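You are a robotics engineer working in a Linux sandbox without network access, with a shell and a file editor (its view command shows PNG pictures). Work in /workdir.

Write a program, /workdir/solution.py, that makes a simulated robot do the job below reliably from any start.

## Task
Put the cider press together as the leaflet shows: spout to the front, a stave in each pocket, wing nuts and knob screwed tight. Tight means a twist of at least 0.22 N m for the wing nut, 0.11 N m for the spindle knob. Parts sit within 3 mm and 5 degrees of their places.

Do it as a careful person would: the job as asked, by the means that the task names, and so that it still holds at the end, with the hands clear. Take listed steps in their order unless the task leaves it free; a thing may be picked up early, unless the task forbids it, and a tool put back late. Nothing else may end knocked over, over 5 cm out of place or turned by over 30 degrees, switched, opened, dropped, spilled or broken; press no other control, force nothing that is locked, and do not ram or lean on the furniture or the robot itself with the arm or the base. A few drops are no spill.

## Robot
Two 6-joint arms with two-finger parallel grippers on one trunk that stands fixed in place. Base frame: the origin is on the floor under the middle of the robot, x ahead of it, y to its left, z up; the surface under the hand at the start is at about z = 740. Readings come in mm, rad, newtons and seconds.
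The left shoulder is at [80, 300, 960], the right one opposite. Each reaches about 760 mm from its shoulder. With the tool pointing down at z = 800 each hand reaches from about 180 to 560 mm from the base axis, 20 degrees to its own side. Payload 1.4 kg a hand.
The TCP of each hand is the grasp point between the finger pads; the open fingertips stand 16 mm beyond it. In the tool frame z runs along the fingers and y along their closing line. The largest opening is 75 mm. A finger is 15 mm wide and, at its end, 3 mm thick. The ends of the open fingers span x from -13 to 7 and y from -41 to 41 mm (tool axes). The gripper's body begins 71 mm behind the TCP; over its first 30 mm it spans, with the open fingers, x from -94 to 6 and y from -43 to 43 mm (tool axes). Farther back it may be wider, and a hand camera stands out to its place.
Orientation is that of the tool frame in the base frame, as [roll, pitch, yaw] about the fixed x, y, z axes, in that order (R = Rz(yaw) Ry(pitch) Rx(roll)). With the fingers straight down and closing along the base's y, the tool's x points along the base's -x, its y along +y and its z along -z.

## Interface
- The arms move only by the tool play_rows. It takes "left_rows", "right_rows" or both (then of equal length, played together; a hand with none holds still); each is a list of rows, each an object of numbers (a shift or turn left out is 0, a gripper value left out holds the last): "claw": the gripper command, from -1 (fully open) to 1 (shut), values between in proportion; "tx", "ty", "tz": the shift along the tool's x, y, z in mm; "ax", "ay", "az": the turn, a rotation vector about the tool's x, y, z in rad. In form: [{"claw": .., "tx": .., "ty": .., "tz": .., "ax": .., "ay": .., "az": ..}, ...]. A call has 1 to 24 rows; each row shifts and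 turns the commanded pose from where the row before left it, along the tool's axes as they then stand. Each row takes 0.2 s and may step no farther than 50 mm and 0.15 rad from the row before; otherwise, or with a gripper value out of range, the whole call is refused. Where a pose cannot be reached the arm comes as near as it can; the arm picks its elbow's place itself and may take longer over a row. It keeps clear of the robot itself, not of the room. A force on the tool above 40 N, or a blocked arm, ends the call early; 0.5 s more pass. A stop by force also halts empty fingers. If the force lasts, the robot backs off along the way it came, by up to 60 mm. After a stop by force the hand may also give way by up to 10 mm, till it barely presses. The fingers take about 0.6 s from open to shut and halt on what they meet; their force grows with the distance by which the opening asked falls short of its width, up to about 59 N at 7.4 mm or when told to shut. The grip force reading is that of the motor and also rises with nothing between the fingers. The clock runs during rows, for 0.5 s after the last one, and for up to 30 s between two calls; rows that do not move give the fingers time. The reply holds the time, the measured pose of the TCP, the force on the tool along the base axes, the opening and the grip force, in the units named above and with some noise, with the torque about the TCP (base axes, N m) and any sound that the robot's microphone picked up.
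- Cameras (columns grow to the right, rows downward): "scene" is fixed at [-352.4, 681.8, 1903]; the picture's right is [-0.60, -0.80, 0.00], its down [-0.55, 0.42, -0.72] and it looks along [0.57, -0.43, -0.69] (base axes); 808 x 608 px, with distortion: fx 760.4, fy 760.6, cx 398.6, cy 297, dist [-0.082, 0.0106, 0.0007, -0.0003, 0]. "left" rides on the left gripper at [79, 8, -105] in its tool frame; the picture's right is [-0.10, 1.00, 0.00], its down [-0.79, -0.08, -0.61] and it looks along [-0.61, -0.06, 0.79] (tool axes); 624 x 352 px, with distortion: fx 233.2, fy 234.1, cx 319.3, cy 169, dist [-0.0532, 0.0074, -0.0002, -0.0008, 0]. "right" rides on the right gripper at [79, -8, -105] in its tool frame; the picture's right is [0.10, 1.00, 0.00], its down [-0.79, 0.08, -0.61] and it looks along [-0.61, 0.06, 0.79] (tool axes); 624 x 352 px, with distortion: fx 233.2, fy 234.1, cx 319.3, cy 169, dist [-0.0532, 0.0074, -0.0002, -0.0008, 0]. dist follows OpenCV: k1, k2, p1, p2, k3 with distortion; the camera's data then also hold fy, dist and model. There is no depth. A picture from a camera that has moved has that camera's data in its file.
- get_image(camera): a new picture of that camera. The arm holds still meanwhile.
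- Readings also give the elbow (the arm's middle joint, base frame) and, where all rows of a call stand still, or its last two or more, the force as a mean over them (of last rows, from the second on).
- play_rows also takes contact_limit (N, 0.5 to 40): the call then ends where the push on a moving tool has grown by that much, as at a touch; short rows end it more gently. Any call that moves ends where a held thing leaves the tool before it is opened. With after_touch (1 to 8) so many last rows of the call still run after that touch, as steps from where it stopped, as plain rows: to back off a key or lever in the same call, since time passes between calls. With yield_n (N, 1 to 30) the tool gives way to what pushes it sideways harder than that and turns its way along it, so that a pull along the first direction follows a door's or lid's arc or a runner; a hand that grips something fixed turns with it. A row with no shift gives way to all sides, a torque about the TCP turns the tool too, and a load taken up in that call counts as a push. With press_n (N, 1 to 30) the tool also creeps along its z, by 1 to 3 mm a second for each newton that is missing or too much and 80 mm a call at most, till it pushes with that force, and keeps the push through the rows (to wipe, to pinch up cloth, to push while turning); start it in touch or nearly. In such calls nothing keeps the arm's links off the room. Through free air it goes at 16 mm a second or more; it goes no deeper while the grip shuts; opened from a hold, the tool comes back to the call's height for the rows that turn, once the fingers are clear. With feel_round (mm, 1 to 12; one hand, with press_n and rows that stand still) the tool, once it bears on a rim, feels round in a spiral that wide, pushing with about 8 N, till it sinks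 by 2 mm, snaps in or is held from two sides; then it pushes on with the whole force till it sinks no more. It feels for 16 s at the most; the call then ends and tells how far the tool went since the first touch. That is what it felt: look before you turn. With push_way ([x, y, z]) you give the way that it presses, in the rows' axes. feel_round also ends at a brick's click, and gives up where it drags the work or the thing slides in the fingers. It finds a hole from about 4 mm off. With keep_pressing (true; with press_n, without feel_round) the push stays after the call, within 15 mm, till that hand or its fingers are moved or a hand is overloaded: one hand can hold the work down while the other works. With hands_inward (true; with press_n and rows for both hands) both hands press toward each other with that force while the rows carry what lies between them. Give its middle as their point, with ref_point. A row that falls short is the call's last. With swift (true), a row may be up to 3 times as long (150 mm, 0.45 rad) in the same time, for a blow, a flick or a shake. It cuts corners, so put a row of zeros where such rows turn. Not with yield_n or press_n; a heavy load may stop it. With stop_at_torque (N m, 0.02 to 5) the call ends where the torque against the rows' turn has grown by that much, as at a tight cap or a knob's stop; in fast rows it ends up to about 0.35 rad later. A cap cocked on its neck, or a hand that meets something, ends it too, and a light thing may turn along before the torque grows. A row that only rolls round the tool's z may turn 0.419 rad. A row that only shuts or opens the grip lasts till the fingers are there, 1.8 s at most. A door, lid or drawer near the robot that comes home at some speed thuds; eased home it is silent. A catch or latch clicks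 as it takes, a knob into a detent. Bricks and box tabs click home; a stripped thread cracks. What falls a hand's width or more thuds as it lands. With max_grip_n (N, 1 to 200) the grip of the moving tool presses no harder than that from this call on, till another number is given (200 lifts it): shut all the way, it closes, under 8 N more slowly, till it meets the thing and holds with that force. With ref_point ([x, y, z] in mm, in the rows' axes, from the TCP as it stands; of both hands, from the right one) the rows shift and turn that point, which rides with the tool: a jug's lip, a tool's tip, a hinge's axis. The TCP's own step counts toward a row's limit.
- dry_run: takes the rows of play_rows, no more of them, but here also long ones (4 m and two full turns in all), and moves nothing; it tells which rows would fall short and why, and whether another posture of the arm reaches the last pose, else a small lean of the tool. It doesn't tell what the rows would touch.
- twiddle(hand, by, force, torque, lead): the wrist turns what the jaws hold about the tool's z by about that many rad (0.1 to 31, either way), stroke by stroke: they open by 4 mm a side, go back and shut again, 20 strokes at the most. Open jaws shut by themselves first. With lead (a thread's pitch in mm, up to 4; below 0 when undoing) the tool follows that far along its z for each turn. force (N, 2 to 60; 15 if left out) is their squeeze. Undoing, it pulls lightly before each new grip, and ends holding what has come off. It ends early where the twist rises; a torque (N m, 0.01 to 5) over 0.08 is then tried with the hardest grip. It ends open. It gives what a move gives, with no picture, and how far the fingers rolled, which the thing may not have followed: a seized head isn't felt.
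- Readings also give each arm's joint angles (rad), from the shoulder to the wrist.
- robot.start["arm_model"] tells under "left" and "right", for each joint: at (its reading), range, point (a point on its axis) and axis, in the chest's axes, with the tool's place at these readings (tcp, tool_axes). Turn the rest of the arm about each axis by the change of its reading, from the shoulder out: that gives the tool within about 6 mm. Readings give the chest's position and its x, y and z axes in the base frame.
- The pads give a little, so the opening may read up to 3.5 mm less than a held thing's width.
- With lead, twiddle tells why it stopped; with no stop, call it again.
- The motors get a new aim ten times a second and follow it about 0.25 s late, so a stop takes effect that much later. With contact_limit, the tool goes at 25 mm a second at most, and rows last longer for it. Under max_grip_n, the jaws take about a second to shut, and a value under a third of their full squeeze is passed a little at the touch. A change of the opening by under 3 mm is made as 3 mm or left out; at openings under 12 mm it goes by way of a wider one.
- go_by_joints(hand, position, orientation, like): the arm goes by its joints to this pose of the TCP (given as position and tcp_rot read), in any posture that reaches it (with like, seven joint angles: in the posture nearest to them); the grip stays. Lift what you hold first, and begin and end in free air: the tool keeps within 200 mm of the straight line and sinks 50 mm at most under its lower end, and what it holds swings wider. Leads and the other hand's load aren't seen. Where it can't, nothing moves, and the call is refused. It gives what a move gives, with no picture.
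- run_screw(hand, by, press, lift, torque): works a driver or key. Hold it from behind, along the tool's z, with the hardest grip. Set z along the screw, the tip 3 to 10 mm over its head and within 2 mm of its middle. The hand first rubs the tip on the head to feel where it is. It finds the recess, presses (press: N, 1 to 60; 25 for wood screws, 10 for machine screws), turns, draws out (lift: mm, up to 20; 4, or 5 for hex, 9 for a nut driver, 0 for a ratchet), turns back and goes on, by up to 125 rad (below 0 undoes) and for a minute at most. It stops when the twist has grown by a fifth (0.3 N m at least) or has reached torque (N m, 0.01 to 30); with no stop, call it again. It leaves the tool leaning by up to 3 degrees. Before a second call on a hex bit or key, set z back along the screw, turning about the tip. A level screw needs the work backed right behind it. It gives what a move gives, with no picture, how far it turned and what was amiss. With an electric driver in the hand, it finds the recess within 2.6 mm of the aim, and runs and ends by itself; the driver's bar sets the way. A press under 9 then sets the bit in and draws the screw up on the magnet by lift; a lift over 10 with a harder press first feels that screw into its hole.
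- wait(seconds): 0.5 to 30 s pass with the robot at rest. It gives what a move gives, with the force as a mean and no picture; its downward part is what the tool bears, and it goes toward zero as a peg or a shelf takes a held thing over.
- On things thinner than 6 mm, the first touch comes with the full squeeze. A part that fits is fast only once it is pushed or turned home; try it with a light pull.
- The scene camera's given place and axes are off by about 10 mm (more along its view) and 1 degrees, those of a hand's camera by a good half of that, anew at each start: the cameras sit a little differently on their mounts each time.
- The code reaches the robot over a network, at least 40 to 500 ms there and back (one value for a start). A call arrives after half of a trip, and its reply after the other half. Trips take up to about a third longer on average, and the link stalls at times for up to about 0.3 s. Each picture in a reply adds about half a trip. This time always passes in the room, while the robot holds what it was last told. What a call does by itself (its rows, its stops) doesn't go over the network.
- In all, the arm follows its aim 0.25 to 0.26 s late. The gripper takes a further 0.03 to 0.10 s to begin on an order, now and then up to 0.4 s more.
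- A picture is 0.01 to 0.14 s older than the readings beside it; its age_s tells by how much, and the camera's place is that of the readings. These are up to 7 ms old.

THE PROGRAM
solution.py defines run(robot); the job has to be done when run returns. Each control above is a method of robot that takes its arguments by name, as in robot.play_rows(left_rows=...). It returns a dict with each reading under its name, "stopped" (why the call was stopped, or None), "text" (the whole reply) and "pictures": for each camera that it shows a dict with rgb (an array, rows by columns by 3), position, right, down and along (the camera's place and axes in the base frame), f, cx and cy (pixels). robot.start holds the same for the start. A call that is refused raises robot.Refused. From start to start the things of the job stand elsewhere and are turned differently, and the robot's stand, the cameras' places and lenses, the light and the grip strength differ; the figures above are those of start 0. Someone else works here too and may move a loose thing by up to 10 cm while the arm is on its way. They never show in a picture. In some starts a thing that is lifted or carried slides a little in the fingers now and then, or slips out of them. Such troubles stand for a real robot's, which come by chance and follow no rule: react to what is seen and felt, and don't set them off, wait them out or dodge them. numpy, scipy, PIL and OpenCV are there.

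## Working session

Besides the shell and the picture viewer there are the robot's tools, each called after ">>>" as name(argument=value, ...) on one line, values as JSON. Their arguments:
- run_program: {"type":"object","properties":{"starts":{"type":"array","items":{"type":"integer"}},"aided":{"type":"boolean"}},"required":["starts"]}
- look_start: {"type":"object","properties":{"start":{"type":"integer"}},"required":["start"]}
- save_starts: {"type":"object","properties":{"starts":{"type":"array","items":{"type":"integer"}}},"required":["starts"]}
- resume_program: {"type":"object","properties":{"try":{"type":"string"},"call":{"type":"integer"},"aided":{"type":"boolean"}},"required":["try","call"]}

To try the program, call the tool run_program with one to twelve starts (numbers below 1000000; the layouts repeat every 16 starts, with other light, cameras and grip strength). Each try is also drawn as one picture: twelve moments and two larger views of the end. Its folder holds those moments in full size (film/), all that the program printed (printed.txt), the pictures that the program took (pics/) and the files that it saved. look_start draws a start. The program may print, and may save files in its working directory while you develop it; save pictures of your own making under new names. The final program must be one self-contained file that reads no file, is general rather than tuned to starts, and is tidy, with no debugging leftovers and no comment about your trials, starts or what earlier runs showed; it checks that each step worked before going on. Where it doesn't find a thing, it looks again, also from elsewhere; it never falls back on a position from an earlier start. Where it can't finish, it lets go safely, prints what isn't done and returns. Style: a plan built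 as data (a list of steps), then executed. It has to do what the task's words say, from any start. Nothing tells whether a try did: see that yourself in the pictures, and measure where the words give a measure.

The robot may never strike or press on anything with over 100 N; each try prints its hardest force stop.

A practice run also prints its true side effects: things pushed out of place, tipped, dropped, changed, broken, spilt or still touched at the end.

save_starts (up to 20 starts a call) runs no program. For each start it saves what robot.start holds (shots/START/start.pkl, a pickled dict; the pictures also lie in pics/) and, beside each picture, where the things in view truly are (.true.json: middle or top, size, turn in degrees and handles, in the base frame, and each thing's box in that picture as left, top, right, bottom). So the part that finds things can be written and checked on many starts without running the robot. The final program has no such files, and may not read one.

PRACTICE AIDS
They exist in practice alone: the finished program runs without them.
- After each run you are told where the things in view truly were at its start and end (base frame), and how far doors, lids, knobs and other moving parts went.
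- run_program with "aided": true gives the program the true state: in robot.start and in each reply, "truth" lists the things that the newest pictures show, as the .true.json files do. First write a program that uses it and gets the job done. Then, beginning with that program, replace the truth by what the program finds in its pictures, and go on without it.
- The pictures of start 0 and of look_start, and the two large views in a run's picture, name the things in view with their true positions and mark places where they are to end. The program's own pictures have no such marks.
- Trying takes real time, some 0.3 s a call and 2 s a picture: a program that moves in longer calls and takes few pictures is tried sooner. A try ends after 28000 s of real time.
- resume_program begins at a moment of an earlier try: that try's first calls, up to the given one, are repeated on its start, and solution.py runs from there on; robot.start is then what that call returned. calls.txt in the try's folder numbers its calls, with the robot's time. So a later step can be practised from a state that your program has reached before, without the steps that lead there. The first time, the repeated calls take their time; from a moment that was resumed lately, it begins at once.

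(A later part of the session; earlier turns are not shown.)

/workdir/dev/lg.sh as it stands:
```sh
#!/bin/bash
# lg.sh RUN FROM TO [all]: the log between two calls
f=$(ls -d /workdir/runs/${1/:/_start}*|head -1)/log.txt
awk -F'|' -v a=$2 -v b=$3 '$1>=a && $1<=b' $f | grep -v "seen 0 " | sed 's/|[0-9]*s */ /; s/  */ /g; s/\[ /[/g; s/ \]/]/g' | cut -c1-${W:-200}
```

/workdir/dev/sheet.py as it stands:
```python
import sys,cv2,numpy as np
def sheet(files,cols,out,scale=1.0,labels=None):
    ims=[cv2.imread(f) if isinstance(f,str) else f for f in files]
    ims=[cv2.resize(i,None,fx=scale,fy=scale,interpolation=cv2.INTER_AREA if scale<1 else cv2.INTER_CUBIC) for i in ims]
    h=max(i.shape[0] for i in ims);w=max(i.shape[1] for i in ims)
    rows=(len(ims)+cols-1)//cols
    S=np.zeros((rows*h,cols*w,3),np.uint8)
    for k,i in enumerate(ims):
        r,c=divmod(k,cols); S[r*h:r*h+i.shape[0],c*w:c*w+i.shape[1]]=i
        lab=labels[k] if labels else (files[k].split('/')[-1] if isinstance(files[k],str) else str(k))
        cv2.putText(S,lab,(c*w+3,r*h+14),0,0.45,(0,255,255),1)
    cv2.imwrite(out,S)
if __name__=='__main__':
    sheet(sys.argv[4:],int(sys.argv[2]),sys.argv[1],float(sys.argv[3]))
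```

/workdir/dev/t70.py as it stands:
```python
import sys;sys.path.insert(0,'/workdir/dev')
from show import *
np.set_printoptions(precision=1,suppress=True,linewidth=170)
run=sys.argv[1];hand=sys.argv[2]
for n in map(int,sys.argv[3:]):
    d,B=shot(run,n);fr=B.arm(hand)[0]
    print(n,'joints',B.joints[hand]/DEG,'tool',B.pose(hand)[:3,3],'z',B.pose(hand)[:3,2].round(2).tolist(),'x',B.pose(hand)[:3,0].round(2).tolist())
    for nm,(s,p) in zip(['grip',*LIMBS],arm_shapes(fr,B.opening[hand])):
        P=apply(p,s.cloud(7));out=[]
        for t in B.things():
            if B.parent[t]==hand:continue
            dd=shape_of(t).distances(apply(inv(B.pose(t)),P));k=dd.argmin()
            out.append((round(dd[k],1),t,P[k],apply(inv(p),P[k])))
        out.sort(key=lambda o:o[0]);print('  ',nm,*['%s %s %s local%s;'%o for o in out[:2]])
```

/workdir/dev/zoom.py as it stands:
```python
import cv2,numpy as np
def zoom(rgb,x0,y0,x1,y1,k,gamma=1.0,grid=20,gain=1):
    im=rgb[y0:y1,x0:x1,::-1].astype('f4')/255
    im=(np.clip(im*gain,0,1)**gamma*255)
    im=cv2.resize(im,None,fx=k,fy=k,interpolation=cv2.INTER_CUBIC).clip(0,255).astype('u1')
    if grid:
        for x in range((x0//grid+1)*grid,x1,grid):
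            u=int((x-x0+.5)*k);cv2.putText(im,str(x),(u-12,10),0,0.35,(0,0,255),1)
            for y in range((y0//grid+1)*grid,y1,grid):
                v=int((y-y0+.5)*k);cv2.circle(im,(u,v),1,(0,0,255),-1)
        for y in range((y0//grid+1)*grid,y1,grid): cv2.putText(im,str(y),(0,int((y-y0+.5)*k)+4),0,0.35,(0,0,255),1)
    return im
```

View /workdir/view/a.png

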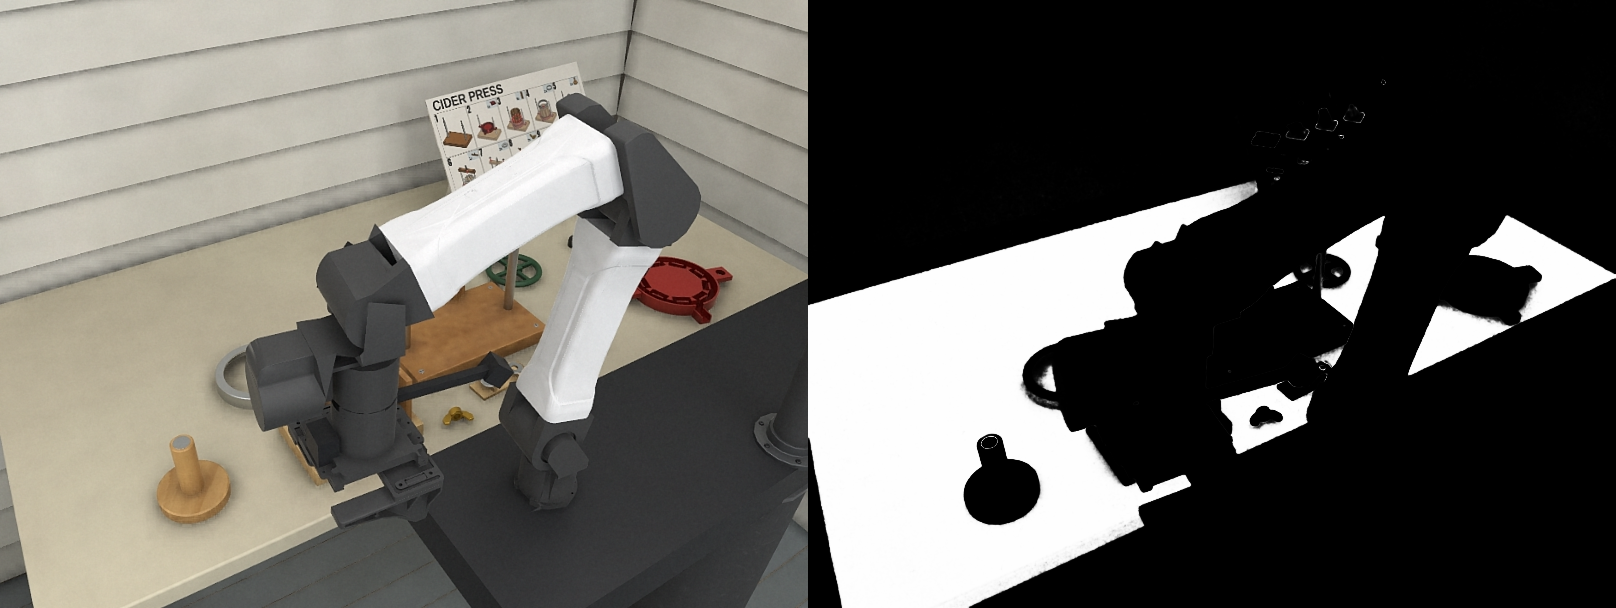

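```bash
cd /workdir; W=260 dev/lg.sh 051:135 0 20 | grep -vE "(ok|NO) sup"; grep -c "stopped" runs/051_start1*/log.txt; grep -h "stopped\|out of reach" runs/051_start1{33,35,41,43,44,45}/log.txt | cut -c1-220
```

```text
1 play 24 l [76.4 479.1 943.4] F[0.6 0.7 1.1] T[-0.02, -0.01, 0.01] w75.0
2 play 1 l [76.4 479.1 943.4] F[-0.4 0.9 0.9] T[0.01, 0.03, -0.01] w75.0
2 lag [0.3 -0.3 -0. 0.1 0.1 0.2] sag [0.1 -0.1 -0. 0. 0. 0.1]
3 play 24 r [151.3 -481.1 979.] F[1.5 -1.4 1.6] T[0.02, 0.02, 0.0] w75.0
4 play 8 r [76.6 -478.1 944.3] F[0.1 -0.8 0.2] T[0.02, -0.01, 0.0] w75.0
4 lag [-0.4 -0.3 0.1 -0.3 -0.1 -0.] sag [-0.3 -0.1 0. -0.2 -0. -0.]
5 settle pan 1 24[340. -304. 752.] 19[353. -295. 752.] 14[362. -315. 752.]
5 settle base 1 22[432. 132. 848.] 20[432. 131. 848.] 15[434. 131. 848.]
5 settle plate 1 40[338. 617. 790.]
5 settle hoop 1 26[501. 456. 750.]
5 settle rest 1 7[387. 610. 747.] -0[461. -17. 747.] -0[472. -30. 747.]
6 play 17 l [330.6 369.9 1018.8] F[-0.2 -0.2 -1.1] T[-0.03, -0.02, -0.02] w75.0
6 lag [-0.1 -0.1 -0.2 0.3 -0.3 0.1] sag [0.1 -0.2 -0.1 0.2 -0.1 0.1]
7 settle leaflet 1 32[762. -220. 868.] 29[761. -222. 868.] 26[753. -212. 870.]
7 settle wheel 1 48[544. -51. 746.] 48[544. -51. 746.] 45[544. -51. 746.]
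7 settle rack 1 86[335. 407. 753.] 81[335. 408. 753.] 54[335. 423. 753.]
7 settle yoke 1 45[608. 165. 792.] 45[608. 164. 792.] 44[607. 165. 793.]
7 settle cradle 1 21[571. 152. 754.] 6[556. 160. 754.] -2[518. 209. 754.]
8 play 17 r [331. -371.5 1019.9] F[-0.4 -0.2 -0.1] T[-0.03, 0.01, -0.01] w75.0
8 lag [0.4 -0.1 0.1 0.2 0.1 -0.2] sag [-0. -0.2 0.1 -0.1 0. -0.1]
9 settle knob 1 9[567. -217. 751.] 0[546. 99. 751.]
10 play 9 l [340.3 251.2 1081.6] F[0.7 -0.6 -1.6] T[-0.05, 0.01, 0.04] w75.0
10 lag [-0.2 0.1 0.2 -0. 0.1 0.1] sag [0. -0.1 -0. 0.2 -0.1 0.1]
11 settle nut 1 1 16[309. -33. 749.] 9[309. -37. 749.] 7[303. -28. 753.]
12 play 9 r [340.9 -250.9 1081.3] F[2.1 0.5 -0.9] T[-0.03, -0.05, -0.07] w75.0
12 lag [0.2 0.1 0.1 0.2 0. 0.] sag [0. -0.1 0.1 -0. 0. -0.1]
13 settle nut 2 1 14[286. 263. 750.] 9[285. 263. 751.] 8[286. 260. 750.]
14 play 8 l [340.4 150.8 1008.7] F[-0.3 0.2 0.] T[0.02, -0.01, -0.01] w75.0
14 lag [-0.3 -0. -0.3 0.2 -0.2 -0.1] sag [-0.1 -0.1 -0.2 0.3 -0.2 0.1]
16 play 8 r [339.5 -149.7 1007.8] F[0.6 0.3 0.5] T[0.03, 0.06, 0.01] w75.0
16 lag [-0.1 -0.2 -0.3 0.2 -0. 0.] sag [0. -0.2 -0.1 0. 0. -0.1]
18 settle rest 8 67[320. 155. 747.] 67[320. 155. 747.] 64[320. 155. 747.]
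19 wait 0 {'seconds': 0.5} l [340.3 150.7 1008.4] F[0.3 -0.2 0.6] T[-0.01, -0.01, 0.01] w75.0 r [339.2 -149.5 1007.5] F[0.6 0. -0.1] T[-0.03, -0.01, -0.02] w75.0
19 CHECKPOINT 0 
19 FETCH yoke left w 33.6 tilt 36 at [612.9 164. 740.3]
19 travel left
20 play 23 l [594.3 140.9 827.8] F[1.7 -1.1 0.4] T[-0.02, 0.02, 0.0] w48.0
20 lag [0. 0.1 -0.7 0.3 0.1 -0.2] sag [-0.1 -0.1 -0.7 0.4 -0.1 -0.]
runs/051_start132/log.txt:12
runs/051_start133/log.txt:5
runs/051_start135/log.txt:0
runs/051_start140/log.txt:0
runs/051_start141/log.txt:13
runs/051_start143/log.txt:6
runs/051_start144/log.txt:6
runs/051_start145/log.txt:12
914|4589s     play 8 {'stop_at_torque': 0.22} l [593.4 212.9 961.8] F[ 2.5 -0.5  1.3] T[0.08, -0.09, 0.18] w16.7 stopped in row 5 (left hand): the torque grew by the amount asked; the commanded pose is now the measured o
924|4617s     play 21 {'stop_at_torque': 0.22} l [595.3 204.4 952.4] F[ 6.8 -4.4  1.6] T[0.01, 0.16, -0.11] w16.9 stopped in row 3 (left hand): the torque grew by the amount asked; the commanded pose is now the measured 
937|4659s     play 21 {'stop_at_torque': 0.22} l [593.4 201.5 954.3] F[-1.5  2.7  0.2] T[0.02, 0.05, -0.1] w17.7 stopped in row 2 (left hand): the torque grew by the amount asked; the commanded pose is now the measured o
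1162|5487s     play 8 {'stop_at_torque': 0.22} r [591.8  -1.2 953.6] F[2.7 2.7 0.3] T[0.11, -0.01, 0.12] w16.7 stopped in row 3 (right hand): the torque grew by the amount asked; the commanded pose is now the measured on
1172|5521s     play 5 {'stop_at_torque': 0.22} r [591.7  -0.5 953.7] F[2.4 3.  1.5] T[0.13, 0.02, 0.11] w16.7 stopped in row 2 (right hand): the torque grew by the amount asked; the commanded pose is now the measured one
143|1154s     play 24  r [ 498.2   59.6 1061.8] F[5.4 3.9 3.9] T[-0.12, 0.09, 0.03] w75.0 right hand out of reach, approached as far as the arm can: row 8 (row 8: the arm would meet the other arm; short by 4.0 mm and 0.0
150|1182s     play 7  l [487.7 109.9 903.7] F[-6.7  2.5 -2.6] T[-0.04, -0.01, 0.01] w38.1 left hand out of reach, approached as far as the arm can: row 4 (row 4: the arm would meet the other arm; short by 13.0 mm and 0.0
188|1479s     play 24  r [ 381.8  109.7 1078.2] F[-0.2 -1.  -1.5] T[0.0, -0.04, 0.01] w75.0 right hand out of reach, approached as far as the arm can: row 9 (row 9: the arm would meet the other arm; short by 13.0 mm and 
201|1549s     play 24  l [477.5 180.8 883.9] F[-1.   1.8  2. ] T[0.05, -0.04, 0.04] w30.9 left hand out of reach, approached as far as the arm can: row 20 (row 20: the arm would meet the other arm; short by 3.0 mm and 0.
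202|1552s     play 4  l [477.5 180.8 883.9] F[-2.2  2.2  1.3] T[-0.02, -0.03, 0.04] w30.9 left hand out of reach, approached as far as the arm can: row 1 (row 1: the arm would meet the other arm; short by 9.0 mm and 0.07
203|1555s     play 4  l [477.5 180.7 883.9] F[-1.8  0.7  1. ] T[0.01, -0.05, 0.04] w30.9 left hand out of reach, approached as far as the arm can: row 1 (row 1: the arm would meet the other arm; short by 7.0 mm and 0.07 
205|1566s     play 24  r [ 381.5  109.8 1079.1] F[1.  1.4 0.4] T[-0.02, -0.02, 0.01] w75.0 right hand out of reach, approached as far as the arm can: row 1 (row 1: the arm would meet the other arm; short by 13.0 mm and 0
206|1570s     play 4  l [477.5 180.6 884. ] F[-1.2  0.8  1.6] T[0.04, -0.05, 0.05] w30.9 left hand out of reach, approached as far as the arm can: row 1 (row 1: the arm would meet the other arm; short by 5.0 mm and 0.052
207|1573s     play 4  l [477.5 180.5 884. ] F[-1.8  1.2  1.2] T[0.0, -0.04, -0.02] w30.9 left hand out of reach, approached as far as the arm can: row 1 (row 1: the arm would meet the other arm; short by 5.0 mm and 0.052
208|1577s     play 4  l [477.5 180.5 884. ] F[-2.1  0.6  2.5] T[0.01, -0.07, -0.02] w30.9 left hand out of reach, approached as far as the arm can: row 1 (row 1: the arm would meet the other arm; short by 8.0 mm and 0.05
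209|1580s     play 4  l [477.5 180.5 884. ] F[-1.   0.9  1.4] T[0.0, -0.05, 0.03] w30.9 left hand out of reach, approached as far as the arm can: row 1 (row 1: the arm would meet the other arm; short by 10.0 mm and 0.052
210|1584s     play 4  l [477.5 180.4 884. ] F[-0.8  0.6  1.8] T[0.0, -0.04, 0.03] w30.9 left hand out of reach, approached as far as the arm can: row 1 (row 1: the arm would meet the other arm; short by 11.0 mm and 0.052
211|1587s     play 4  l [477.5 180.4 884. ] F[-1.5  0.7  1.8] T[0.02, -0.01, 0.03] w30.9 left hand out of reach, approached as far as the arm can: row 1 (row 1: the arm would meet the other arm; short by 11.0 mm and 0.05
212|1590s     play 4  l [477.5 180.4 884. ] F[-1.5  0.8  2.2] T[0.0, -0.05, -0.02] w30.9 left hand out of reach, approached as far as the arm can: row 1 (row 1: the arm would meet the other arm; short by 12.0 mm and 0.05
213|1593s     play 4  l [477.5 180.3 884. ] F[-1.   0.   2.5] T[0.02, -0.03, 0.02] w30.9 left hand out of reach, approached as far as the arm can: row 1 (row 1: the arm would meet the other arm; short by 11.0 mm and 0.05
214|1596s     play 4  l [477.5 180.3 884. ] F[-1.9  0.4  1.4] T[0.02, -0.07, -0.01] w30.9 left hand out of reach, approached as far as the arm can: row 1 (row 1: the arm would meet the other arm; short by 12.0 mm and 0.0
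215|1599s     play 4  l [477.5 180.3 884. ] F[-1.5  1.4  1.6] T[0.02, -0.05, 0.03] w30.9 left hand out of reach, approached as far as the arm can: row 1 (row 1: the arm would meet the other arm; short by 12.0 mm and 0.05
216|1603s     play 6  l [478.3 179.9 883.9] F[2.8 0.2 2.4] T[0.01, 0.0, 0.0] w30.9 left hand out of reach, approached as far as the arm can: row 1 (row 1: the arm would meet the other arm; short by 3.0 mm and 0.017 rad)
217|1607s     play 24  l [478.1 180.  883.8] F[-0.6  0.   2.9] T[0.05, -0.05, 0.03] w30.9 left hand out of reach, approached as far as the arm can: row 1 (row 1: the arm would meet the other arm; short by 6.0 mm and 0.07
218|1610s     play 24  l [478.1 180.  883.8] F[-0.4  0.4  0.9] T[0.01, -0.02, 0.0] w30.9 left hand out of reach, approached as far as the arm can: row 1 (row 1: the arm would meet the other arm; short by 7.0 mm and 0.07 
219|1614s     play 4  l [478.1 180.  883.8] F[-1.6 -0.9  0.8] T[0.03, 0.0, 0.01] w30.9 left hand out of reach, approached as far as the arm can: row 1 (row 1: the arm would meet the other arm; short by 10.0 mm and 0.07 r
220|1617s     play 4  l [478.1 180.  883.8] F[-1.3  0.9  1.1] T[0.0, -0.02, -0.03] w30.9 left hand out of reach, approached as far as the arm can: row 1 (row 1: the arm would meet the other arm; short by 7.0 mm and 0.07 
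222|1631s     play 24  r [ 381.3  109.9 1079.6] F[ 1.6  0.3 -0.7] T[0.04, 0.0, -0.01] w75.0 right hand out of reach, approached as far as the arm can: row 1 (row 1: the arm would meet the other arm; short by 14.0 mm and 
223|1635s     play 3  l [478.1 179.9 883.8] F[-0.4  0.7  2.5] T[0.01, -0.04, 0.0] w30.9 left hand out of reach, approached as far as the arm can: row 1 (row 1: the arm would meet the other arm; short by 4.0 mm and 0.052 
224|1638s     play 3  l [478.  179.8 883.8] F[-0.3  0.4  1.6] T[0.02, -0.1, 0.01] w30.9 left hand out of reach, approached as far as the arm can: row 1 (row 1: the arm would meet the other arm; short by 5.0 mm and 0.052 
225|1640s     play 4  l [478.  179.8 883.8] F[0.  0.7 2.4] T[0.04, -0.04, 0.01] w30.9 left hand out of reach, approached as far as the arm can: row 1 (row 1: the arm would meet the other arm; short by 7.0 mm and 0.052 ra
226|1644s     play 4  l [478.  179.8 883.8] F[-0.2  0.7  2.3] T[0.04, -0.04, 0.03] w30.9 left hand out of reach, approached as far as the arm can: row 1 (row 1: the arm would meet the other arm; short by 9.0 mm and 0.052
227|1647s     play 4  l [478.  179.8 883.8] F[-1.   0.5  2. ] T[0.03, -0.03, 0.01] w30.9 left hand out of reach, approached as far as the arm can: row 1 (row 1: the arm would meet the other arm; short by 10.0 mm and 0.05
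228|1650s     play 4  l [478.  179.7 883.8] F[-1.8  0.3  2.9] T[0.01, -0.01, 0.0] w30.9 left hand out of reach, approached as far as the arm can: row 1 (row 1: the arm would meet the other arm; short by 10.0 mm and 0.052
229|1653s     play 4  l [478.  179.7 883.8] F[-0.7  0.5  2.5] T[0.04, -0.08, 0.02] w30.9 left hand out of reach, approached as far as the arm can: row 1 (row 1: the arm would meet the other arm; short by 10.0 mm and 0.05
230|1657s     play 4  l [478.  179.7 883.8] F[-2.   0.2  2.4] T[0.02, -0.07, -0.01] w30.9 left hand out of reach, approached as far as the arm can: row 1 (row 1: the arm would meet the other arm; short by 11.0 mm and 0.0
231|1660s     play 4  l [478.  179.7 883.8] F[0.4 0.1 2. ] T[0.05, -0.02, 0.03] w30.9 left hand out of reach, approached as far as the arm can: row 1 (row 1: the arm would meet the other arm; short by 12.0 mm and 0.052 r
232|1662s     play 4  l [478.  179.7 883.8] F[-0.6  1.1  2.5] T[0.05, -0.02, 0.01] w30.9 left hand out of reach, approached as far as the arm can: row 1 (row 1: the arm would meet the other arm; short by 12.0 mm and 0.05
233|1665s     play 5  l [478.  179.6 883.8] F[-0.8  0.6  2.5] T[0.04, -0.03, 0.02] w30.9 left hand out of reach, approached as far as the arm can: row 1 (row 1: the arm would meet the other arm; short by 4.0 mm and 0.017
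234|1669s     play 24  l [477.9 179.6 883.8] F[-0.4  0.2  3.5] T[0.03, -0.02, 0.0] w30.9 left hand out of reach, approached as far as the arm can: row 1 (row 1: the arm would meet the other arm; short by 6.0 mm and 0.052
235|1672s     play 24  l [477.9 179.6 883.8] F[-1.1  0.4  2.9] T[0.03, -0.03, 0.05] w30.9 left hand out of reach, approached as far as the arm can: row 1 (row 1: the arm would meet the other arm; short by 8.0 mm and 0.05
236|1676s     play 4  l [477.9 179.6 883.8] F[-0.7  0.5  2.4] T[0.01, -0.03, 0.0] w30.9 left hand out of reach, approached as far as the arm can: row 1 (row 1: the arm would meet the other arm; short by 9.0 mm and 0.07 r
237|1679s     play 3  l [477.9 179.6 883.8] F[-0.3  0.3  2.8] T[0.06, -0.03, 0.01] w30.9 left hand out of reach, approached as far as the arm can: row 1 (row 1: the arm would meet the other arm; short by 6.0 mm and 0.07 
239|1692s     play 24  r [ 381.1  109.7 1080. ] F[0.4 0.9 0.6] T[0.0, 0.0, 0.02] w75.0 right hand out of reach, approached as far as the arm can: row 1 (row 1: the arm would meet the other arm; short by 14.0 mm and 0.07 
240|1695s     play 3  l [477.9 179.5 883.8] F[-0.7 -0.6  2. ] T[0.04, -0.05, 0.03] w30.9 left hand out of reach, approached as far as the arm can: row 1 (row 1: the arm would meet the other arm; short by 4.0 mm and 0.052
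241|1698s     play 3  l [477.9 179.5 883.8] F[0.4 0.5 2.3] T[0.03, -0.03, 0.0] w30.9 left hand out of reach, approached as far as the arm can: row 1 (row 1: the arm would meet the other arm; short by 4.0 mm and 0.052 rad
242|1702s     play 4  l [477.9 179.5 883.8] F[-0.7  0.   1.6] T[0.03, -0.02, 0.04] w30.9 left hand out of reach, approached as far as the arm can: row 1 (row 1: the arm would meet the other arm; short by 8.0 mm and 0.052
243|1705s     play 4  l [477.9 179.5 883.8] F[-0.5 -0.5  1.2] T[0.06, -0.01, 0.01] w30.9 left hand out of reach, approached as far as the arm can: row 1 (row 1: the arm would meet the other arm; short by 9.0 mm and 0.052
244|1708s     play 4  l [477.8 179.4 883.8] F[-0.9  0.8  1.8] T[0.05, -0.04, 0.02] w30.9 left hand out of reach, approached as far as the arm can: row 1 (row 1: the arm would meet the other arm; short by 9.0 mm and 0.052
245|1712s     play 4  l [477.8 179.4 883.8] F[-0.7  0.3  2.5] T[0.03, -0.03, -0.03] w30.9 left hand out of reach, approached as far as the arm can: row 1 (row 1: the arm would meet the other arm; short by 9.0 mm and 0.05
246|1716s     play 4  l [477.8 179.4 883.8] F[-0.9  0.8  1.7] T[0.04, -0.03, -0.04] w30.9 left hand out of reach, approached as far as the arm can: row 1 (row 1: the arm would meet the other arm; short by 9.0 mm and 0.05
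247|1719s     play 4  l [477.8 179.4 883.8] F[-0.9  0.7  1.3] T[0.03, -0.01, 0.01] w30.9 left hand out of reach, approached as far as the arm can: row 1 (row 1: the arm would meet the other arm; short by 11.0 mm and 0.05
248|1722s     play 4  l [477.8 179.4 883.8] F[-0.1  1.2  2.5] T[0.01, 0.01, 0.0] w30.9 left hand out of reach, approached as far as the arm can: row 1 (row 1: the arm would meet the other arm; short by 11.0 mm and 0.052 
249|1725s     play 4  l [477.8 179.4 883.8] F[0.2 0.1 2.3] T[0.02, -0.02, 0.02] w30.9 left hand out of reach, approached as far as the arm can: row 1 (row 1: the arm would meet the other arm; short by 10.0 mm and 0.052 r
250|1728s     play 5  l [477.8 179.4 883.8] F[-0.4  0.3  3. ] T[0.03, -0.04, 0.02] w30.9 left hand out of reach, approached as far as the arm can: row 1 (row 1: the arm would meet the other arm; short by 5.0 mm and 0.017
251|1731s     play 24  l [477.8 179.4 883.8] F[-1.4  0.   2. ] T[0.02, -0.02, 0.03] w30.9 left hand out of reach, approached as far as the arm can: row 1 (row 1: the arm would meet the other arm; short by 8.0 mm and 0.07
252|1735s     play 24  l [477.9 179.3 883.9] F[-0.8  0.1  2.7] T[0.04, -0.03, 0.02] w30.9 left hand out of reach, approached as far as the arm can: row 1 (row 1: the arm would meet the other arm; short by 7.0 mm and 0.07
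253|1738s     play 3  l [477.9 179.3 883.9] F[-1.   0.6  2.1] T[0.04, -0.03, 0.02] w30.9 left hand out of reach, approached as far as the arm can: row 1 (row 1: the arm would meet the other arm; short by 9.0 mm and 0.052
254|1760s     play 13 {'contact_limit': 10} l [477.8 179.3 883.9] F[ 0.4 -0.6  1.5] T[0.04, 0.0, 0.02] w30.9 left hand out of reach, approached as far as the arm can: row 1 (row 1: the arm would meet the other arm; short
620|3491s     play 5  l [381.2 155.2 797.6] F[-3.6  0.   1.7] T[-0.03, 0.01, 0.02] w56.6 the left forearm leant on something, up to 18 N stopped in row 5 (left hand): the arm was blocked; the commanded pose is now the me
623|3504s     play 4  l [379.1 157.  792.8] F[-2.5  1.2  1.8] T[0.02, 0.04, 0.03] w56.6 the left forearm leant on something, up to 42 N hardest press of base, trunk or arm so far: 42 N stopped in row 4 (left hand): the a
632|3564s     play 4  l [370.6 159.3 796.1] F[ 0.5  1.  -0.1] T[0.03, 0.04, -0.01] w56.6 the left forearm leant on something, up to 40 N hardest press of base, trunk or arm so far: 42 N stopped in row 4 (left hand): the 
678|3769s     play 24 {'stop_at_torque': 0.22} l [545.6 153.6 975.9] F[-9.   1.2  0.3] T[-0.49, -2.82, -0.09] w16.7 hardest press of base, trunk or arm so far: 42 N stopped in row 24 (left hand): the force on the tool pa
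679|3772s     play 2  l [546.6 153.5 976.2] F[-5.2  1.1  1.3] T[-0.18, -2.11, 0.02] w16.7 hardest press of base, trunk or arm so far: 42 N stopped in row 2 (left hand): the force on the tool passed its limit at 46 N (the
688|3815s     play 24 {'stop_at_torque': 0.22} l [544.5 155.  975.2] F[-0.6  0.9 -0.4] T[-0.52, -1.73, 0.03] w16.7 hardest press of base, trunk or arm so far: 42 N stopped in row 23 (left hand): the force on the tool pas
845|4476s     play 9 {'stop_at_torque': 0.22} l [541.3 155.3 973.9] F[ 7.7 -0.4  3.1] T[-0.02, 0.19, -0.05] w16.7 hardest press of base, trunk or arm so far: 42 N stopped in row 5 (left hand): the torque grew by the amou
856|4518s     play 23 {'stop_at_torque': 0.22} l [544.5 138.8 974.6] F[-8.9  6.6  0.1] T[-0.09, -0.18, -0.43] w16.7 hardest press of base, trunk or arm so far: 42 N stopped in row 2 (left hand): the torque grew by the am
1088|5483s     play 8 {'stop_at_torque': 0.22} r [538.7 -49.2 956.7] F[-0.9  0.8 -1.5] T[0.22, -0.15, 0.14] w16.7 hardest press of base, trunk or arm so far: 42 N stopped in row 4 (right hand): the torque grew by the amo
1101|5533s     play 22 {'stop_at_torque': 0.22} r [550.  -56.3 955. ] F[-1.9  2.1 -0.1] T[-0.07, 0.06, -0.23] w17.1 hardest press of base, trunk or arm so far: 42 N stopped in row 2 (right hand): the torque grew by the a
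1360|7195s     play 20 {'stop_at_torque': 0.11} l [ 538.9   54.2 1024. ] F[ 5.8 -0.6  2.8] T[0.12, 0.11, -0.13] w25.8 hardest press of base, trunk or arm so far: 42 N stopped in row 17 (left hand): the torque grew by the
1368|7227s     play 20 {'stop_at_torque': 0.11} l [ 536.    36.6 1024.9] F[-6.3  8.4 -4.1] T[-0.13, -0.13, -0.14] w25.1 hardest press of base, trunk or arm so far: 42 N stopped in row 2 (left hand): the torque grew by th
1380|7276s     play 20 {'stop_at_torque': 0.11} l [ 537.    37.2 1024.7] F[-2.8  4.7 -0.3] T[-0.08, 0.01, -0.09] w25.1 hardest press of base, trunk or arm so far: 42 N stopped in row 2 (left hand): the torque grew by the
819|4484s     play 24 {'stop_at_torque': 0.22} r [487.4 -97.  962.4] F[-0.9 -0.3 -0.5] T[-0.18, 0.04, -0.02] w22.4 stopped in row 19 (right hand): the torque grew by the amount asked; the commanded pose is now the measur
828|4525s     play 11 {'stop_at_torque': 0.22} r [485.5 -99.7 967. ] F[0.3 1.5 1.9] T[0.01, 0.0, 0.05] w17.1 stopped in row 2 (right hand): the torque grew by the amount asked; the commanded pose is now the measured one
953|5137s     play 8 {'stop_at_torque': 0.22} l [492.2 106.4 967.2] F[ 2.8 -0.4  1.9] T[-0.03, -0.2, 0.04] w17.1 stopped in row 3 (left hand): the torque grew by the amount asked; the commanded pose is now the measured o
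963|5172s     play 24 {'stop_at_torque': 0.22} l [493.9  94.3 965.5] F[-2.7  1.5 -1.6] T[0.15, 0.06, 0.02] w16.8 stopped in row 2 (left hand): the torque grew by the amount asked; the commanded pose is now the measured o
1142|6370s     play 21 {'stop_at_torque': 0.11} l [ 484.7   -7.5 1016.4] F[-1.5  3.   0.3] T[-0.04, -0.12, -0.05] w25.5 stopped in row 3 (left hand): the torque grew by the amount asked; the commanded pose is now the mea
1151|6406s     play 21 {'stop_at_torque': 0.11} l [ 487.3   -9.  1014.3] F[ 3.7 -3.7  1.2] T[-0.15, 0.0, -0.14] w25.5 stopped in row 2 (left hand): the torque grew by the amount asked; the commanded pose is now the measu
648|3916s     play 24 {'stop_at_torque': 0.22} l [439.6 103.3 968.6] F[-0.2 -1.2  1.3] T[0.0, -0.04, -0.07] w16.6 stopped in row 15 (left hand): the torque grew by the amount asked; the commanded pose is now the measured
659|3950s     play 16 {'stop_at_torque': 0.22} l [438.8 100.6 967.3] F[-0.9  0.6  0.8] T[0.04, -0.07, 0.02] w17.2 stopped in row 2 (left hand): the torque grew by the amount asked; the commanded pose is now the measured 
781|4607s     play 24 {'stop_at_torque': 0.22} r [ 444.7 -107.3  958. ] F[-1.9 -0.5 -0.4] T[0.05, 0.05, -0.06] w16.6 stopped in row 11 (right hand): the torque grew by the amount asked; the commanded pose is now the meas
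792|4643s     play 19 {'stop_at_torque': 0.22} r [ 444.5 -109.9  959.3] F[-1.1 -0.2  0.7] T[0.07, 0.04, 0.02] w16.6 stopped in row 2 (right hand): the torque grew by the amount asked; the commanded pose is now the measur
968|5824s     play 22 {'stop_at_torque': 0.11} l [ 437.5   -0.4 1019.1] F[-3.4  3.7 -3.3] T[0.01, -0.03, -0.2] w25.2 stopped in row 10 (left hand): the torque grew by the amount asked; the commanded pose is now the measu
979|5865s     play 22 {'stop_at_torque': 0.11} l [ 438.4   -6.6 1011.5] F[-2.6  5.7 -0.5] T[-0.05, -0.03, -0.16] w25.0 stopped in row 2 (left hand): the torque grew by the amount asked; the commanded pose is now the meas
730|4139s     play 24 {'stop_at_torque': 0.22} r [441.7 -99.  965.6] F[ 1.2  0.7 -0.4] T[0.1, -0.05, -0.02] w16.5 stopped in row 14 (right hand): the torque grew by the amount asked; the commanded pose is now the measure
739|4173s     play 16 {'stop_at_torque': 0.22} r [ 440.7 -102.5  964.1] F[-1.4 -0.8 -1.5] T[0.11, -0.02, 0.01] w17.2 stopped in row 2 (right hand): the torque grew by the amount asked; the commanded pose is now the measu
762|4299s     play 4  l [302.6 113.8 784. ] F[-2.3  0.6  1.7] T[0.01, 0.12, 0.02] w56.6 the left forearm leant on something, up to 41 N hardest press of base, trunk or arm so far: 41 N stopped in row 2 (left hand): the a
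763|4304s     play 4  l [302.1 113.5 785.4] F[-1.2  0.   0.7] T[0.01, 0.09, 0.02] w56.6 the left forearm leant on something, up to 47 N hardest press of base, trunk or arm so far: 47 N stopped in row 3 (left hand): the a
764|4308s     play 4  l [303.2 112.5 786.4] F[-1.1  0.3  1.2] T[0.03, 0.04, 0.01] w56.6 the left forearm leant on something, up to 46 N hardest press of base, trunk or arm so far: 47 N stopped in row 3 (left hand): the a
765|4314s     play 4  l [303.3 112.8 788.1] F[-1.6 -0.4  1.8] T[0.04, 0.07, 0.02] w56.6 the left forearm leant on something, up to 49 N hardest press of base, trunk or arm so far: 49 N stopped in row 3 (left hand): the a
880|4908s     play 1  l [443.5 105.6 964.4] F[0.5 0.1 2.2] T[0.09, 0.0, 0.0] w23.9 hardest press of base, trunk or arm so far: 49 N stopped in row 1 (left hand): the force on the tool passed its limit at 40 N (the readin
911|5072s     play 9 {'stop_at_torque': 0.22} l [446.6 111.4 962.1] F[-0.3 -0.1 -0.8] T[0.0, -0.04, 0.13] w16.7 hardest press of base, trunk or arm so far: 49 N stopped in row 7 (left hand): the torque grew by the amount
916|5092s     play 24 {'stop_at_torque': 0.22} l [440.7 103.6 957.4] F[-0.9  0.9  0.4] T[0.07, 0.04, -0.04] w16.6 hardest press of base, trunk or arm so far: 49 N stopped in row 4 (left hand): the torque grew by the amou
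924|5128s     play 24 {'stop_at_torque': 0.22} l [441.1 105.4 956.9] F[-1.7  1.9  0.6] T[0.12, 0.05, -0.07] w16.6 hardest press of base, trunk or arm so far: 49 N stopped in row 5 (left hand): the torque grew by the amou
1093|6342s     play 22 {'stop_at_torque': 0.11} r [ 437.4   -0.5 1015.3] F[0.5 1.  1.3] T[-0.04, 0.05, -0.1] w25.3 hardest press of base, trunk or arm so far: 49 N stopped in row 12 (right hand): the torque grew by the a
1101|6381s     play 22 {'stop_at_torque': 0.11} r [ 446.    -4.8 1012.3] F[-5.5 -2.2 -2.4] T[0.0, -0.02, -0.1] w24.9 hardest press of base, trunk or arm so far: 49 N stopped in row 2 (right hand): the torque grew by the 
```

```bash
cd /workdir; W=150 dev/lg.sh 051:141 612 636 | grep -vE "(ok|NO) sup|lag"; ls runs/051_start141/v06[123]*.pkl runs/051_start145/v07[567]*.pkl | xargs -n1 basename | tr '\n' ' '
```

```text
612 hold washer 1 left True [-0.1 -0.1 -0.6] [-0.1 0.2 0.2]
612 off washer 1 [0.2 0.5 -2.3] [0.1 0.4 -0.1]
613 play 2 r [541.8 -55.1 957.9] F[-1.1 -0.8 0.5] T[0.02, 0.0, 0.01] w50.2
614 play 6 r [530.4 -62.7 1001.] F[0.3 0.4 -0.6] T[-0.02, 0.01, 0.01] w50.2
615 off washer 1 [0.8 0.3 -8.7] [0.1 -0. -0.]
616 wait 0 {'seconds': 0.5} l [449.9 48.6 1015.9] F[-1.6 -0.1 -0.2] T[0.03, 0.0, -0.01] w74.9 r [530.5 -62.7 1001.1] F[0.3 1.6 -0.1] T[0.02, -0.02, -0
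616 CHECKPOINT 15 
616 FETCH nut 1 left w 45 tilt 6 at [376.6 156.6 749.9]
616 travel left
617 play 24 l [386.1 135.6 852.2] F[-3.6 0.7 0.9] T[-0.05, -0.02, -0.04] w56.6
618 play 8 l [384.3 156.4 815.9] F[0.4 0.6 0.3] T[0.0, 0.01, -0.01] w56.6
620 play 5 l [381.2 155.2 797.6] F[-3.6 0. 1.7] T[-0.03, 0.01, 0.02] w56.6 the left forearm leant on something, up to 18 N stopped in row 5 (left hand
622 play 4 l [385. 154.2 791.4] F[-10.9 5. 8.8] T[0.11, 0.38, -0.03] w56.6 the left forearm leant on something, up to 30 N
623 play 4 l [379.1 157. 792.8] F[-2.5 1.2 1.8] T[0.02, 0.04, 0.03] w56.6 the left forearm leant on something, up to 42 N hardest press of base, trunk
624 play 4 l [385.3 154.4 785.7] F[-13.4 5.6 9.3] T[0.09, 0.36, -0.02] w56.6 the left forearm leant on something, up to 31 N hardest press of base, tr
625 play 4 l [385.3 153.7 785.6] F[-13.2 6.1 9.3] T[0.1, 0.41, -0.04] w56.6 the left forearm leant on something, up to 31 N hardest press of base, tru
626 play 4 l [383.6 153.9 786.6] F[-13.5 7.3 10.] T[0.16, 0.42, 0.0] w56.6 the left forearm leant on something, up to 33 N hardest press of base, trun
627 play 4 l [383. 153.9 787.] F[-14.5 7.3 9.4] T[0.11, 0.45, 0.0] w56.6 the left forearm leant on something, up to 33 N hardest press of base, trunk 
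628 play 4 l [382.2 154.2 787.7] F[-14.2 7.9 10.4] T[0.17, 0.46, -0.01] w56.6 the left forearm leant on something, up to 34 N hardest press of base, t
629 play 4 l [380.7 154.9 789.] F[-15.9 7.4 10.4] T[0.15, 0.5, 0.0] w56.6 the left forearm leant on something, up to 35 N hardest press of base, trunk
630 play 4 l [378.5 155.5 790.8] F[-16.1 6.7 10.3] T[0.2, 0.64, 0.01] w56.6 the left forearm leant on something, up to 40 N hardest press of base, tru
631 play 4 l [378.2 155.4 791.1] F[-15.2 6.9 10.3] T[0.19, 0.69, -0.03] w56.6 the left forearm leant on something, up to 40 N hardest press of base, t
632 play 4 l [370.6 159.3 796.1] F[0.5 1. -0.1] T[0.03, 0.04, -0.01] w56.6 the left forearm leant on something, up to 40 N hardest press of base, trun
633 play 1 l [375.7 157.2 795.3] F[-1.5 0.8 1.1] T[0.01, 0.07, 0.03] w0.0 the left forearm leant on something, up to 6 N hardest press of base, trunk 
633 MISHAP the fingers closed to 0.0 mm on the nut 1
634 play 2 l [377. 156.9 794.9] F[-2.4 0.6 0.8] T[0.04, 0.11, -0.02] w73.0 the left forearm leant on something, up to 6 N hardest press of base, trunk
634 INSPECT nut 1
635 play 24 l [409.1 231.9 817.7] F[0.2 0.3 3.9] T[0.0, 0.08, -0.02] w73.0 the left forearm leant on something, up to 5 N hardest press of base, trunk
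636 play 3 l [409.2 232.3 817.2] F[-1.4 -0.8 0.9] T[-0.02, 0.0, -0.02] w73.0 hardest press of base, trunk or arm so far: 42 N
v0612.pkl v0615.pkl v0619.pkl v0621.pkl v0638.pkl v0750.pkl v0753.pkl v0755.pkl v0772.pkl v0775.pkl v0777.pkl 
```

```bash
cd /workdir; W=130 dev/lg.sh 051:145 752 772 | grep -vE "(ok|NO) sup|lag"
```

```text
752 play 18 l [307.3 116.1 813.9] F[-0.1 0.6 0.7] T[0.03, 0.0, -0.01] w56.6
754 play 5 l [304.7 111.9 790.7] F[-5.6 2.2 4.1] T[0.05, 0.07, 0.01] w56.6 the left forearm leant on something, up to 16 N
756 play 4 l [306.3 112.1 781.2] F[-16. 5.6 11.3] T[0.11, 0.18, -0.02] w56.6 the left forearm leant on something, up to 33 N harde
757 play 4 l [306.8 112.6 780.8] F[-16.4 5.1 10.1] T[0.1, 0.23, -0.01] w56.6 the left forearm leant on something, up to 34 N harde
758 play 4 l [307.3 112.2 780.4] F[-17.4 5.9 11.9] T[0.17, 0.27, -0.02] w56.6 the left forearm leant on something, up to 39 N hard
759 play 4 l [307.2 112.3 780.3] F[-17.4 6.7 11.3] T[0.1, 0.28, 0.0] w56.6 the left forearm leant on something, up to 39 N hardest
760 play 4 l [307.2 112.3 780.3] F[-17.1 6.6 10.7] T[0.12, 0.32, -0.01] w56.6 the left forearm leant on something, up to 38 N hard
761 play 4 l [305.9 112.4 779.6] F[-19.4 5.7 11.6] T[0.14, 0.26, 0.04] w56.6 the left forearm leant on something, up to 39 N harde
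762 play 4 l [302.6 113.8 784.] F[-2.3 0.6 1.7] T[0.01, 0.12, 0.02] w56.6 the left forearm leant on something, up to 41 N hardest 
763 play 4 l [302.1 113.5 785.4] F[-1.2 0. 0.7] T[0.01, 0.09, 0.02] w56.6 the left forearm leant on something, up to 47 N hardest 
764 play 4 l [303.2 112.5 786.4] F[-1.1 0.3 1.2] T[0.03, 0.04, 0.01] w56.6 the left forearm leant on something, up to 46 N hardest
765 play 4 l [303.3 112.8 788.1] F[-1.6 -0.4 1.8] T[0.04, 0.07, 0.02] w56.6 the left forearm leant on something, up to 49 N hardes
766 play 1 l [303.8 112.7 785.7] F[-1.3 0.3 0.4] T[0.04, 0.05, 0.02] w0.0 hardest press of base, trunk or arm so far: 49 N
766 MISHAP the fingers closed to 0.0 mm on the nut 2
767 play 2 l [305. 111.7 784.8] F[-6.7 1.8 3.7] T[0.06, 0.18, 0.02] w73.3 the left forearm leant on something, up to 12 N hardest 
768 play 6 l [318. 111.3 831.] F[-0.4 -1.2 -0.2] T[0.02, 0.02, 0.02] w73.3 the left forearm leant on something, up to 11 N hardest
769 play 3 l [306.1 117.4 833.4] F[0.1 1.5 -0.9] T[-0.05, -0.06, -0.03] w73.3 hardest press of base, trunk or arm so far: 49 N
769 INSPECT nut 2
770 play 24 l [346.5 184. 804.4] F[1.5 -0.1 -0.2] T[0.02, 0.0, 0.02] w73.3 hardest press of base, trunk or arm so far: 49 N
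771 play 1 l [346.6 184.4 804.7] F[0.7 -0.2 -0.2] T[0.02, 0.02, 0.01] w73.3 hardest press of base, trunk or arm so far: 49 N
772 FETCH nut 2 left w 45 tilt 6 at [305.3 94.7 749.1]
772 travel left
```

```bash
cd /workdir; python dev/t70.py 051:141 left 619 621 | cut -c1-190; python dev/t70.py 051:145 left 753 755 | cut -c1-190; cat dev/viz.py | head -30; ls dev/*.py | tr '\n' ' '
```

```text
619 joints [-16.2  29.6 106.6  38.9   6.  -43.2] tool [390.2 167.4 813.1] z [-0.02, -0.11, -0.99] x [-0.91, -0.4, 0.06]
   grip 38.7 yoke [496.6 174.2 912. ] local[ -94.  -46. -101.]; 41.4 nut 1 [378.9 190.8 792.5] local[-0.3 27.8 18. ];
   1 309.5 rack [131.7 334.3 917. ] local[ 36.   42.  -25.8]; 319.0 nut 1 [105.3 254.6 910.2] local[ 36.  -42.  -32.6];
   2 121.4 yoke [ 454.6  201.9 1028.9] local[-61.4   5.  275. ]; 122.5 base [ 464.8  180.6 1043.7] local[-83.2 -12.5 275. ];
   3 25.2 yoke [512.4 186.9 944.8] local[-80.    5.6 106. ]; 34.5 washer 2 [507.1 168.5 944.6] local[-80.  -13.6 106. ];
   5 60.6 yoke [475.  183.1 940.9] local[-32. -32.  36.]; 69.4 washer 2 [475.  183.1 940.9] local[-32. -32.  36.];
621 joints [-16.5  36.1 101.4  43.5   6.1 -43.6] tool [387.9 167.5 796.3] z [-0.12, -0.08, -0.99] x [-0.9, -0.41, 0.14]
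   grip 26.7 nut 1 [403.6 144.9 779.3] local[ -7.3 -26.5  17. ]; 35.7 rack [392.3 208.6 791.4] local[-21.5  35.8   1. ];
   1 309.9 rack [150.3 328.6 948. ] local[36.  42.  14.9]; 320.3 nut 1 [123.2 249.1 941.6] local[ 36.  -42.    8.1];
   2 90.9 yoke [ 475.1  195.9 1007.3] local[-61.4   5.  275. ]; 91.5 base [ 488.8  172.5 1025. ] local[-88.  -13.5 275. ];
   3 12.4 yoke [524.6 183.1 940.2] local[-80.    5.6  81.5]; 21.2 washer 2 [519.8 164.4 946.1] local[-80.  -13.6  75.3];
   5 48.5 yoke [486.9 181.7 931.3] local[-32. -32.  20.]; 58.6 washer 2 [486.9 181.7 931.3] local[-32. -32.  20.];
753 joints [-25.3  21.6 120.7  37.8   6.4 -73.7] tool [316.1 111.4 812.5] z [0.01, -0.09, -1.0] x [-0.68, -0.73, 0.05]
   grip 40.8 nut 2 [296.1 128.8 792.7] local[-0.3 27.8 18. ]; 41.7 base [345.8  93.  797.4] local[ -7.3 -33.2  17. ];
   1 238.1 rack [112.8 319.5 913.2] local[ 36.  42. -36.]; 299.7 nut 2 [ 75.5 244.2 912.9] local[ 36. -42. -36.];
   2 118.7 yoke [ 370.2  150.  1036.1] local[-75.9   5.  275. ]; 119.8 base [ 373.4  135.2 1043.5] local[-88.   -6.8 275. ];
   3 19.2 yoke [419.1 126.7 948. ] local[-80.    5.6 106. ]; 30.3 washer 1 [414.2 116.7 948. ] local[-80.   -5.6 106. ];
   5 57.8 yoke [389.7 154.2 910.6] local[-32. -32.  66.]; 73.6 washer 1 [389.4 156.2 934.5] local[-32. -32.  42.];
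755 joints [-23.6  28.4 119.1  36.1  11.6 -71.6] tool [312.6 107.3 787.9] z [-0.08, -0.14, -0.99] x [-0.68, -0.72, 0.15]
   grip 17.9 nut 2 [335.8  91.9 770.9] local[ -7.3 -26.5  17. ]; 27.2 rack [301.6 147.7 783.2] local[-22.5  36.   -0.3];
   1 242.0 rack [107.3 323.3 911.2] local[ 36.  42. -36.]; 302.3 nut 2 [ 71.9 247.1 910.9] local[ 36. -42. -36.];
   2 84.1 yoke [ 389.2  138.3 1009.2] local[-88.   -6.8 275. ]; 87.2 base [ 386.3  132.2 1009.2] local[-88.  -13.5 275. ];
   3 11.1 yoke [425.4 123.1 936.8] local[-80.   -5.6  81.5]; 22.7 washer 1 [419.4 110.  942.9] local[-80.  -20.   75.3];
   5 54.7 yoke [394.4 155.2 914.7] local[-26.4 -32.   28. ]; 71.6 base [395.2 154.  876.3] local[-32. -32.  66.];
import sys;sys.path.insert(0,'/workdir/dev')
from zoom import zoom
from sheet import sheet
def overlay(pic,items,k=2,crop=None,flip=True,gamma=.8,r=6):
    x0,y0,x1,y1=crop or (0,0,*pic.size)
    im=zoom(pic.rgb,x0,y0,x1,y1,k,gamma,0,1.15)
    for px,col in items:
        for j,u in enumerate(px): cv2.circle(im,tuple(np.clip((((u-[x0,y0]+.5)*k-.5)*8).round(),-1e5,1e5).astype(int)),r,col if isinstance(col,tuple) else ((0,255,0) if col[j] else (255,0,255)),-1,cv2.LINE_AA,3)
    return np.ascontiguousarray(im[::-1,::-1]) if flip else im
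def draw(shapes,pic,flip=True,k=1,crop=None,robot=False,r=5):
    it=[]
    for n,(S,P) in shapes.items():
        thing=isinstance(n,str) and kind_of(n) in SHAPES
        if thing or robot:
            ct=Contour(pic,S,P,[v for m,v in shapes.items() if m!=n],3 if k<2.5 else 1.5);it.append((ct.pixels(P),(0,255,0) if thing else (255,128,0)))
    return overlay(pic,it,k,crop,flip,r=r)
def why(B,n,goals,rise=20,more=(),top=3):
    T=Transfers(B,n,goals,rise,more);T.places=T.places[:1]+T.goals;C=T.rough_costs(T.places);G=len(T.grips)
    print(n,'grips',G,'reach start',np.isfinite(C[0]).reshape(2,-1).sum(1),'goal',np.isfinite(C[1:]).any(0).reshape(2,-1).sum(1),'both',(np.isfinite(C[0])&np.isfinite(C[1:]).any(0)).reshape(2,-1).sum(1))
    for lab,rows in (('start',[0]),('goal',range(1,len(C)))):
        e=np.array([(r,c) for r in rows for c in np.flatnonzero(np.isfinite(C[r]))])
        if not len(e):continue
        e=e[np.random.default_rng(0).permutation(len(e))[:900]];cl=np.concatenate([T.clearances(*x.T) for x in np.array_split(e,10) if len(x)])
        tilts=sorted({round(math.degrees(math.acos(min(1,-(B.pose(T.places[r].parent)@T.places[r].pose@T.grips[c%G].pose)[2,2]))))*(1 if c<G else -1) for (r,c),x in zip(e,cl) if x>0})
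        print(' ',lab,'ok',(cl>0).sum(),'of',len(cl),'tilts',tilts[:2],tilts[-2:])
        for k in np.argsort(-cl)[:top if not tilts else 1]:
            r,c=e[k];g=T.grips[c%G];room=T.rooms[c//G];poses,shut,wide=T.stations(as_array([T.places[r]]),g.pose[None]);res=[]
            for nm,tools,o in (('shut',shut,g.width),('wide',wide,g.opening)):
                for j,tool in enumerate(tools):
                    pts,need=hand_points(o);pts=np.r_[pts,LIMBS[5].cloud(13)-WRIST_TO_TCP];need=np.r_[need,np.full(len(pts)-len(need),4)];W=apply(tool[0],pts);d=room.distances(W)-need;i=d.argmin();res.append((round(d[i],1),nm,j,pts[i].round().tolist(),(W[i]-B.pose('base')[:3,3]).round().tolist()))
dev/ba.py dev/ba1.py dev/ba2.py dev/build.py dev/built.py dev/data.py dev/ed.py dev/err1.py dev/err2.py dev/err3.py dev/fr1.py dev/gripfit.py dev/gripfit2.py dev/gripfit3.py dev/harness.py dev/kin0.py dev/lib0.py dev/load.py dev/models.py dev/near.py dev/plot.py dev/sheet.py dev/show.py dev/showlog.py dev/slid.py dev/sol_harness.py dev/t1.py dev/t10.py dev/t11.py dev/t12.py dev/t13.py dev/t14.py dev/t15.py dev/t16.py dev/t17.py dev/t18.py dev/t19.py dev/t2.py dev/t20.py dev/t21.py dev/t22.py dev/t23.py dev/t24.py dev/t25.py dev/t26.py dev/t27.py dev/t28.py dev/t29.py dev/t3.py dev/t4.py dev/t40.py dev/t41.py dev/t42.py dev/t43.py dev/t44.py dev/t45.py dev/t46.py dev/t47.py dev/t48.py dev/t49.py dev/t5.py dev/t50.py dev/t51.py dev/t52.py dev/t53.py dev/t54.py dev/t55.py dev/t56.py dev/t57.py dev/t6.py dev/t60.py dev/t61.py dev/t62.py dev/t63.py dev/t64.py dev/t65.py dev/t66.py dev/t7.py dev/t70.py dev/t71.py dev/t72.py dev/t8.py dev/t9.py dev/thr.py dev/top.py dev/viz.py dev/why.py dev/zoom.py 
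```

```bash
cd /workdir; sed -n '/def links_at/,/def pose/p' src/f_belief.py | head -90; grep -c "leant" runs/0[45]*/log.txt | grep -v ":0"
```

```text
    def links_at(self, hand, joints):
        """Roughly the true frames of the links at other readings."""
        terms, foot = self.joint_terms(hand, joints if joints.ndim == 1 else self.joints[hand]), self.foot(hand)
        return [foot @ f for f in links(hand, joints + terms @ self.errors[hand][:12])]

    def spare_reach(self, hand, joints):
        """How much farther than at such readings an arm could truly reach."""
        bend = joints[..., 2] - FOREARM_BEND
        along = (turn(2, joints[..., 0]) @ turn(1, joints[..., 1] + bend / 2))[..., :3, 2]
        return 514 - 516 * np.cos(bend / 2) - 0.42 * np.maximum(along @ self.errors[hand][12:15], 0)

    def reading_for(self, hand, pose):
        """What the tool reads when it truly is at a pose."""
        errors, joints = self.errors[hand], self.joints_to_read(hand, pose)
        for _ in range(3):
            foot = moved(self.foot(hand), -lengthwise(np.maximum(joints, (-PI, -PI, 0.45, 0, 0, 0))) @ errors[12:15])
            joints = joints_for(hand, inv(foot) @ pose @ inv(self.local[hand])) - self.joint_terms(hand, joints) @ errors[:12]
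        return links(hand, joints)[-1]

    def pose(self, name):
runs/051_start141/log.txt:15
runs/051_start145/log.txt:13
```

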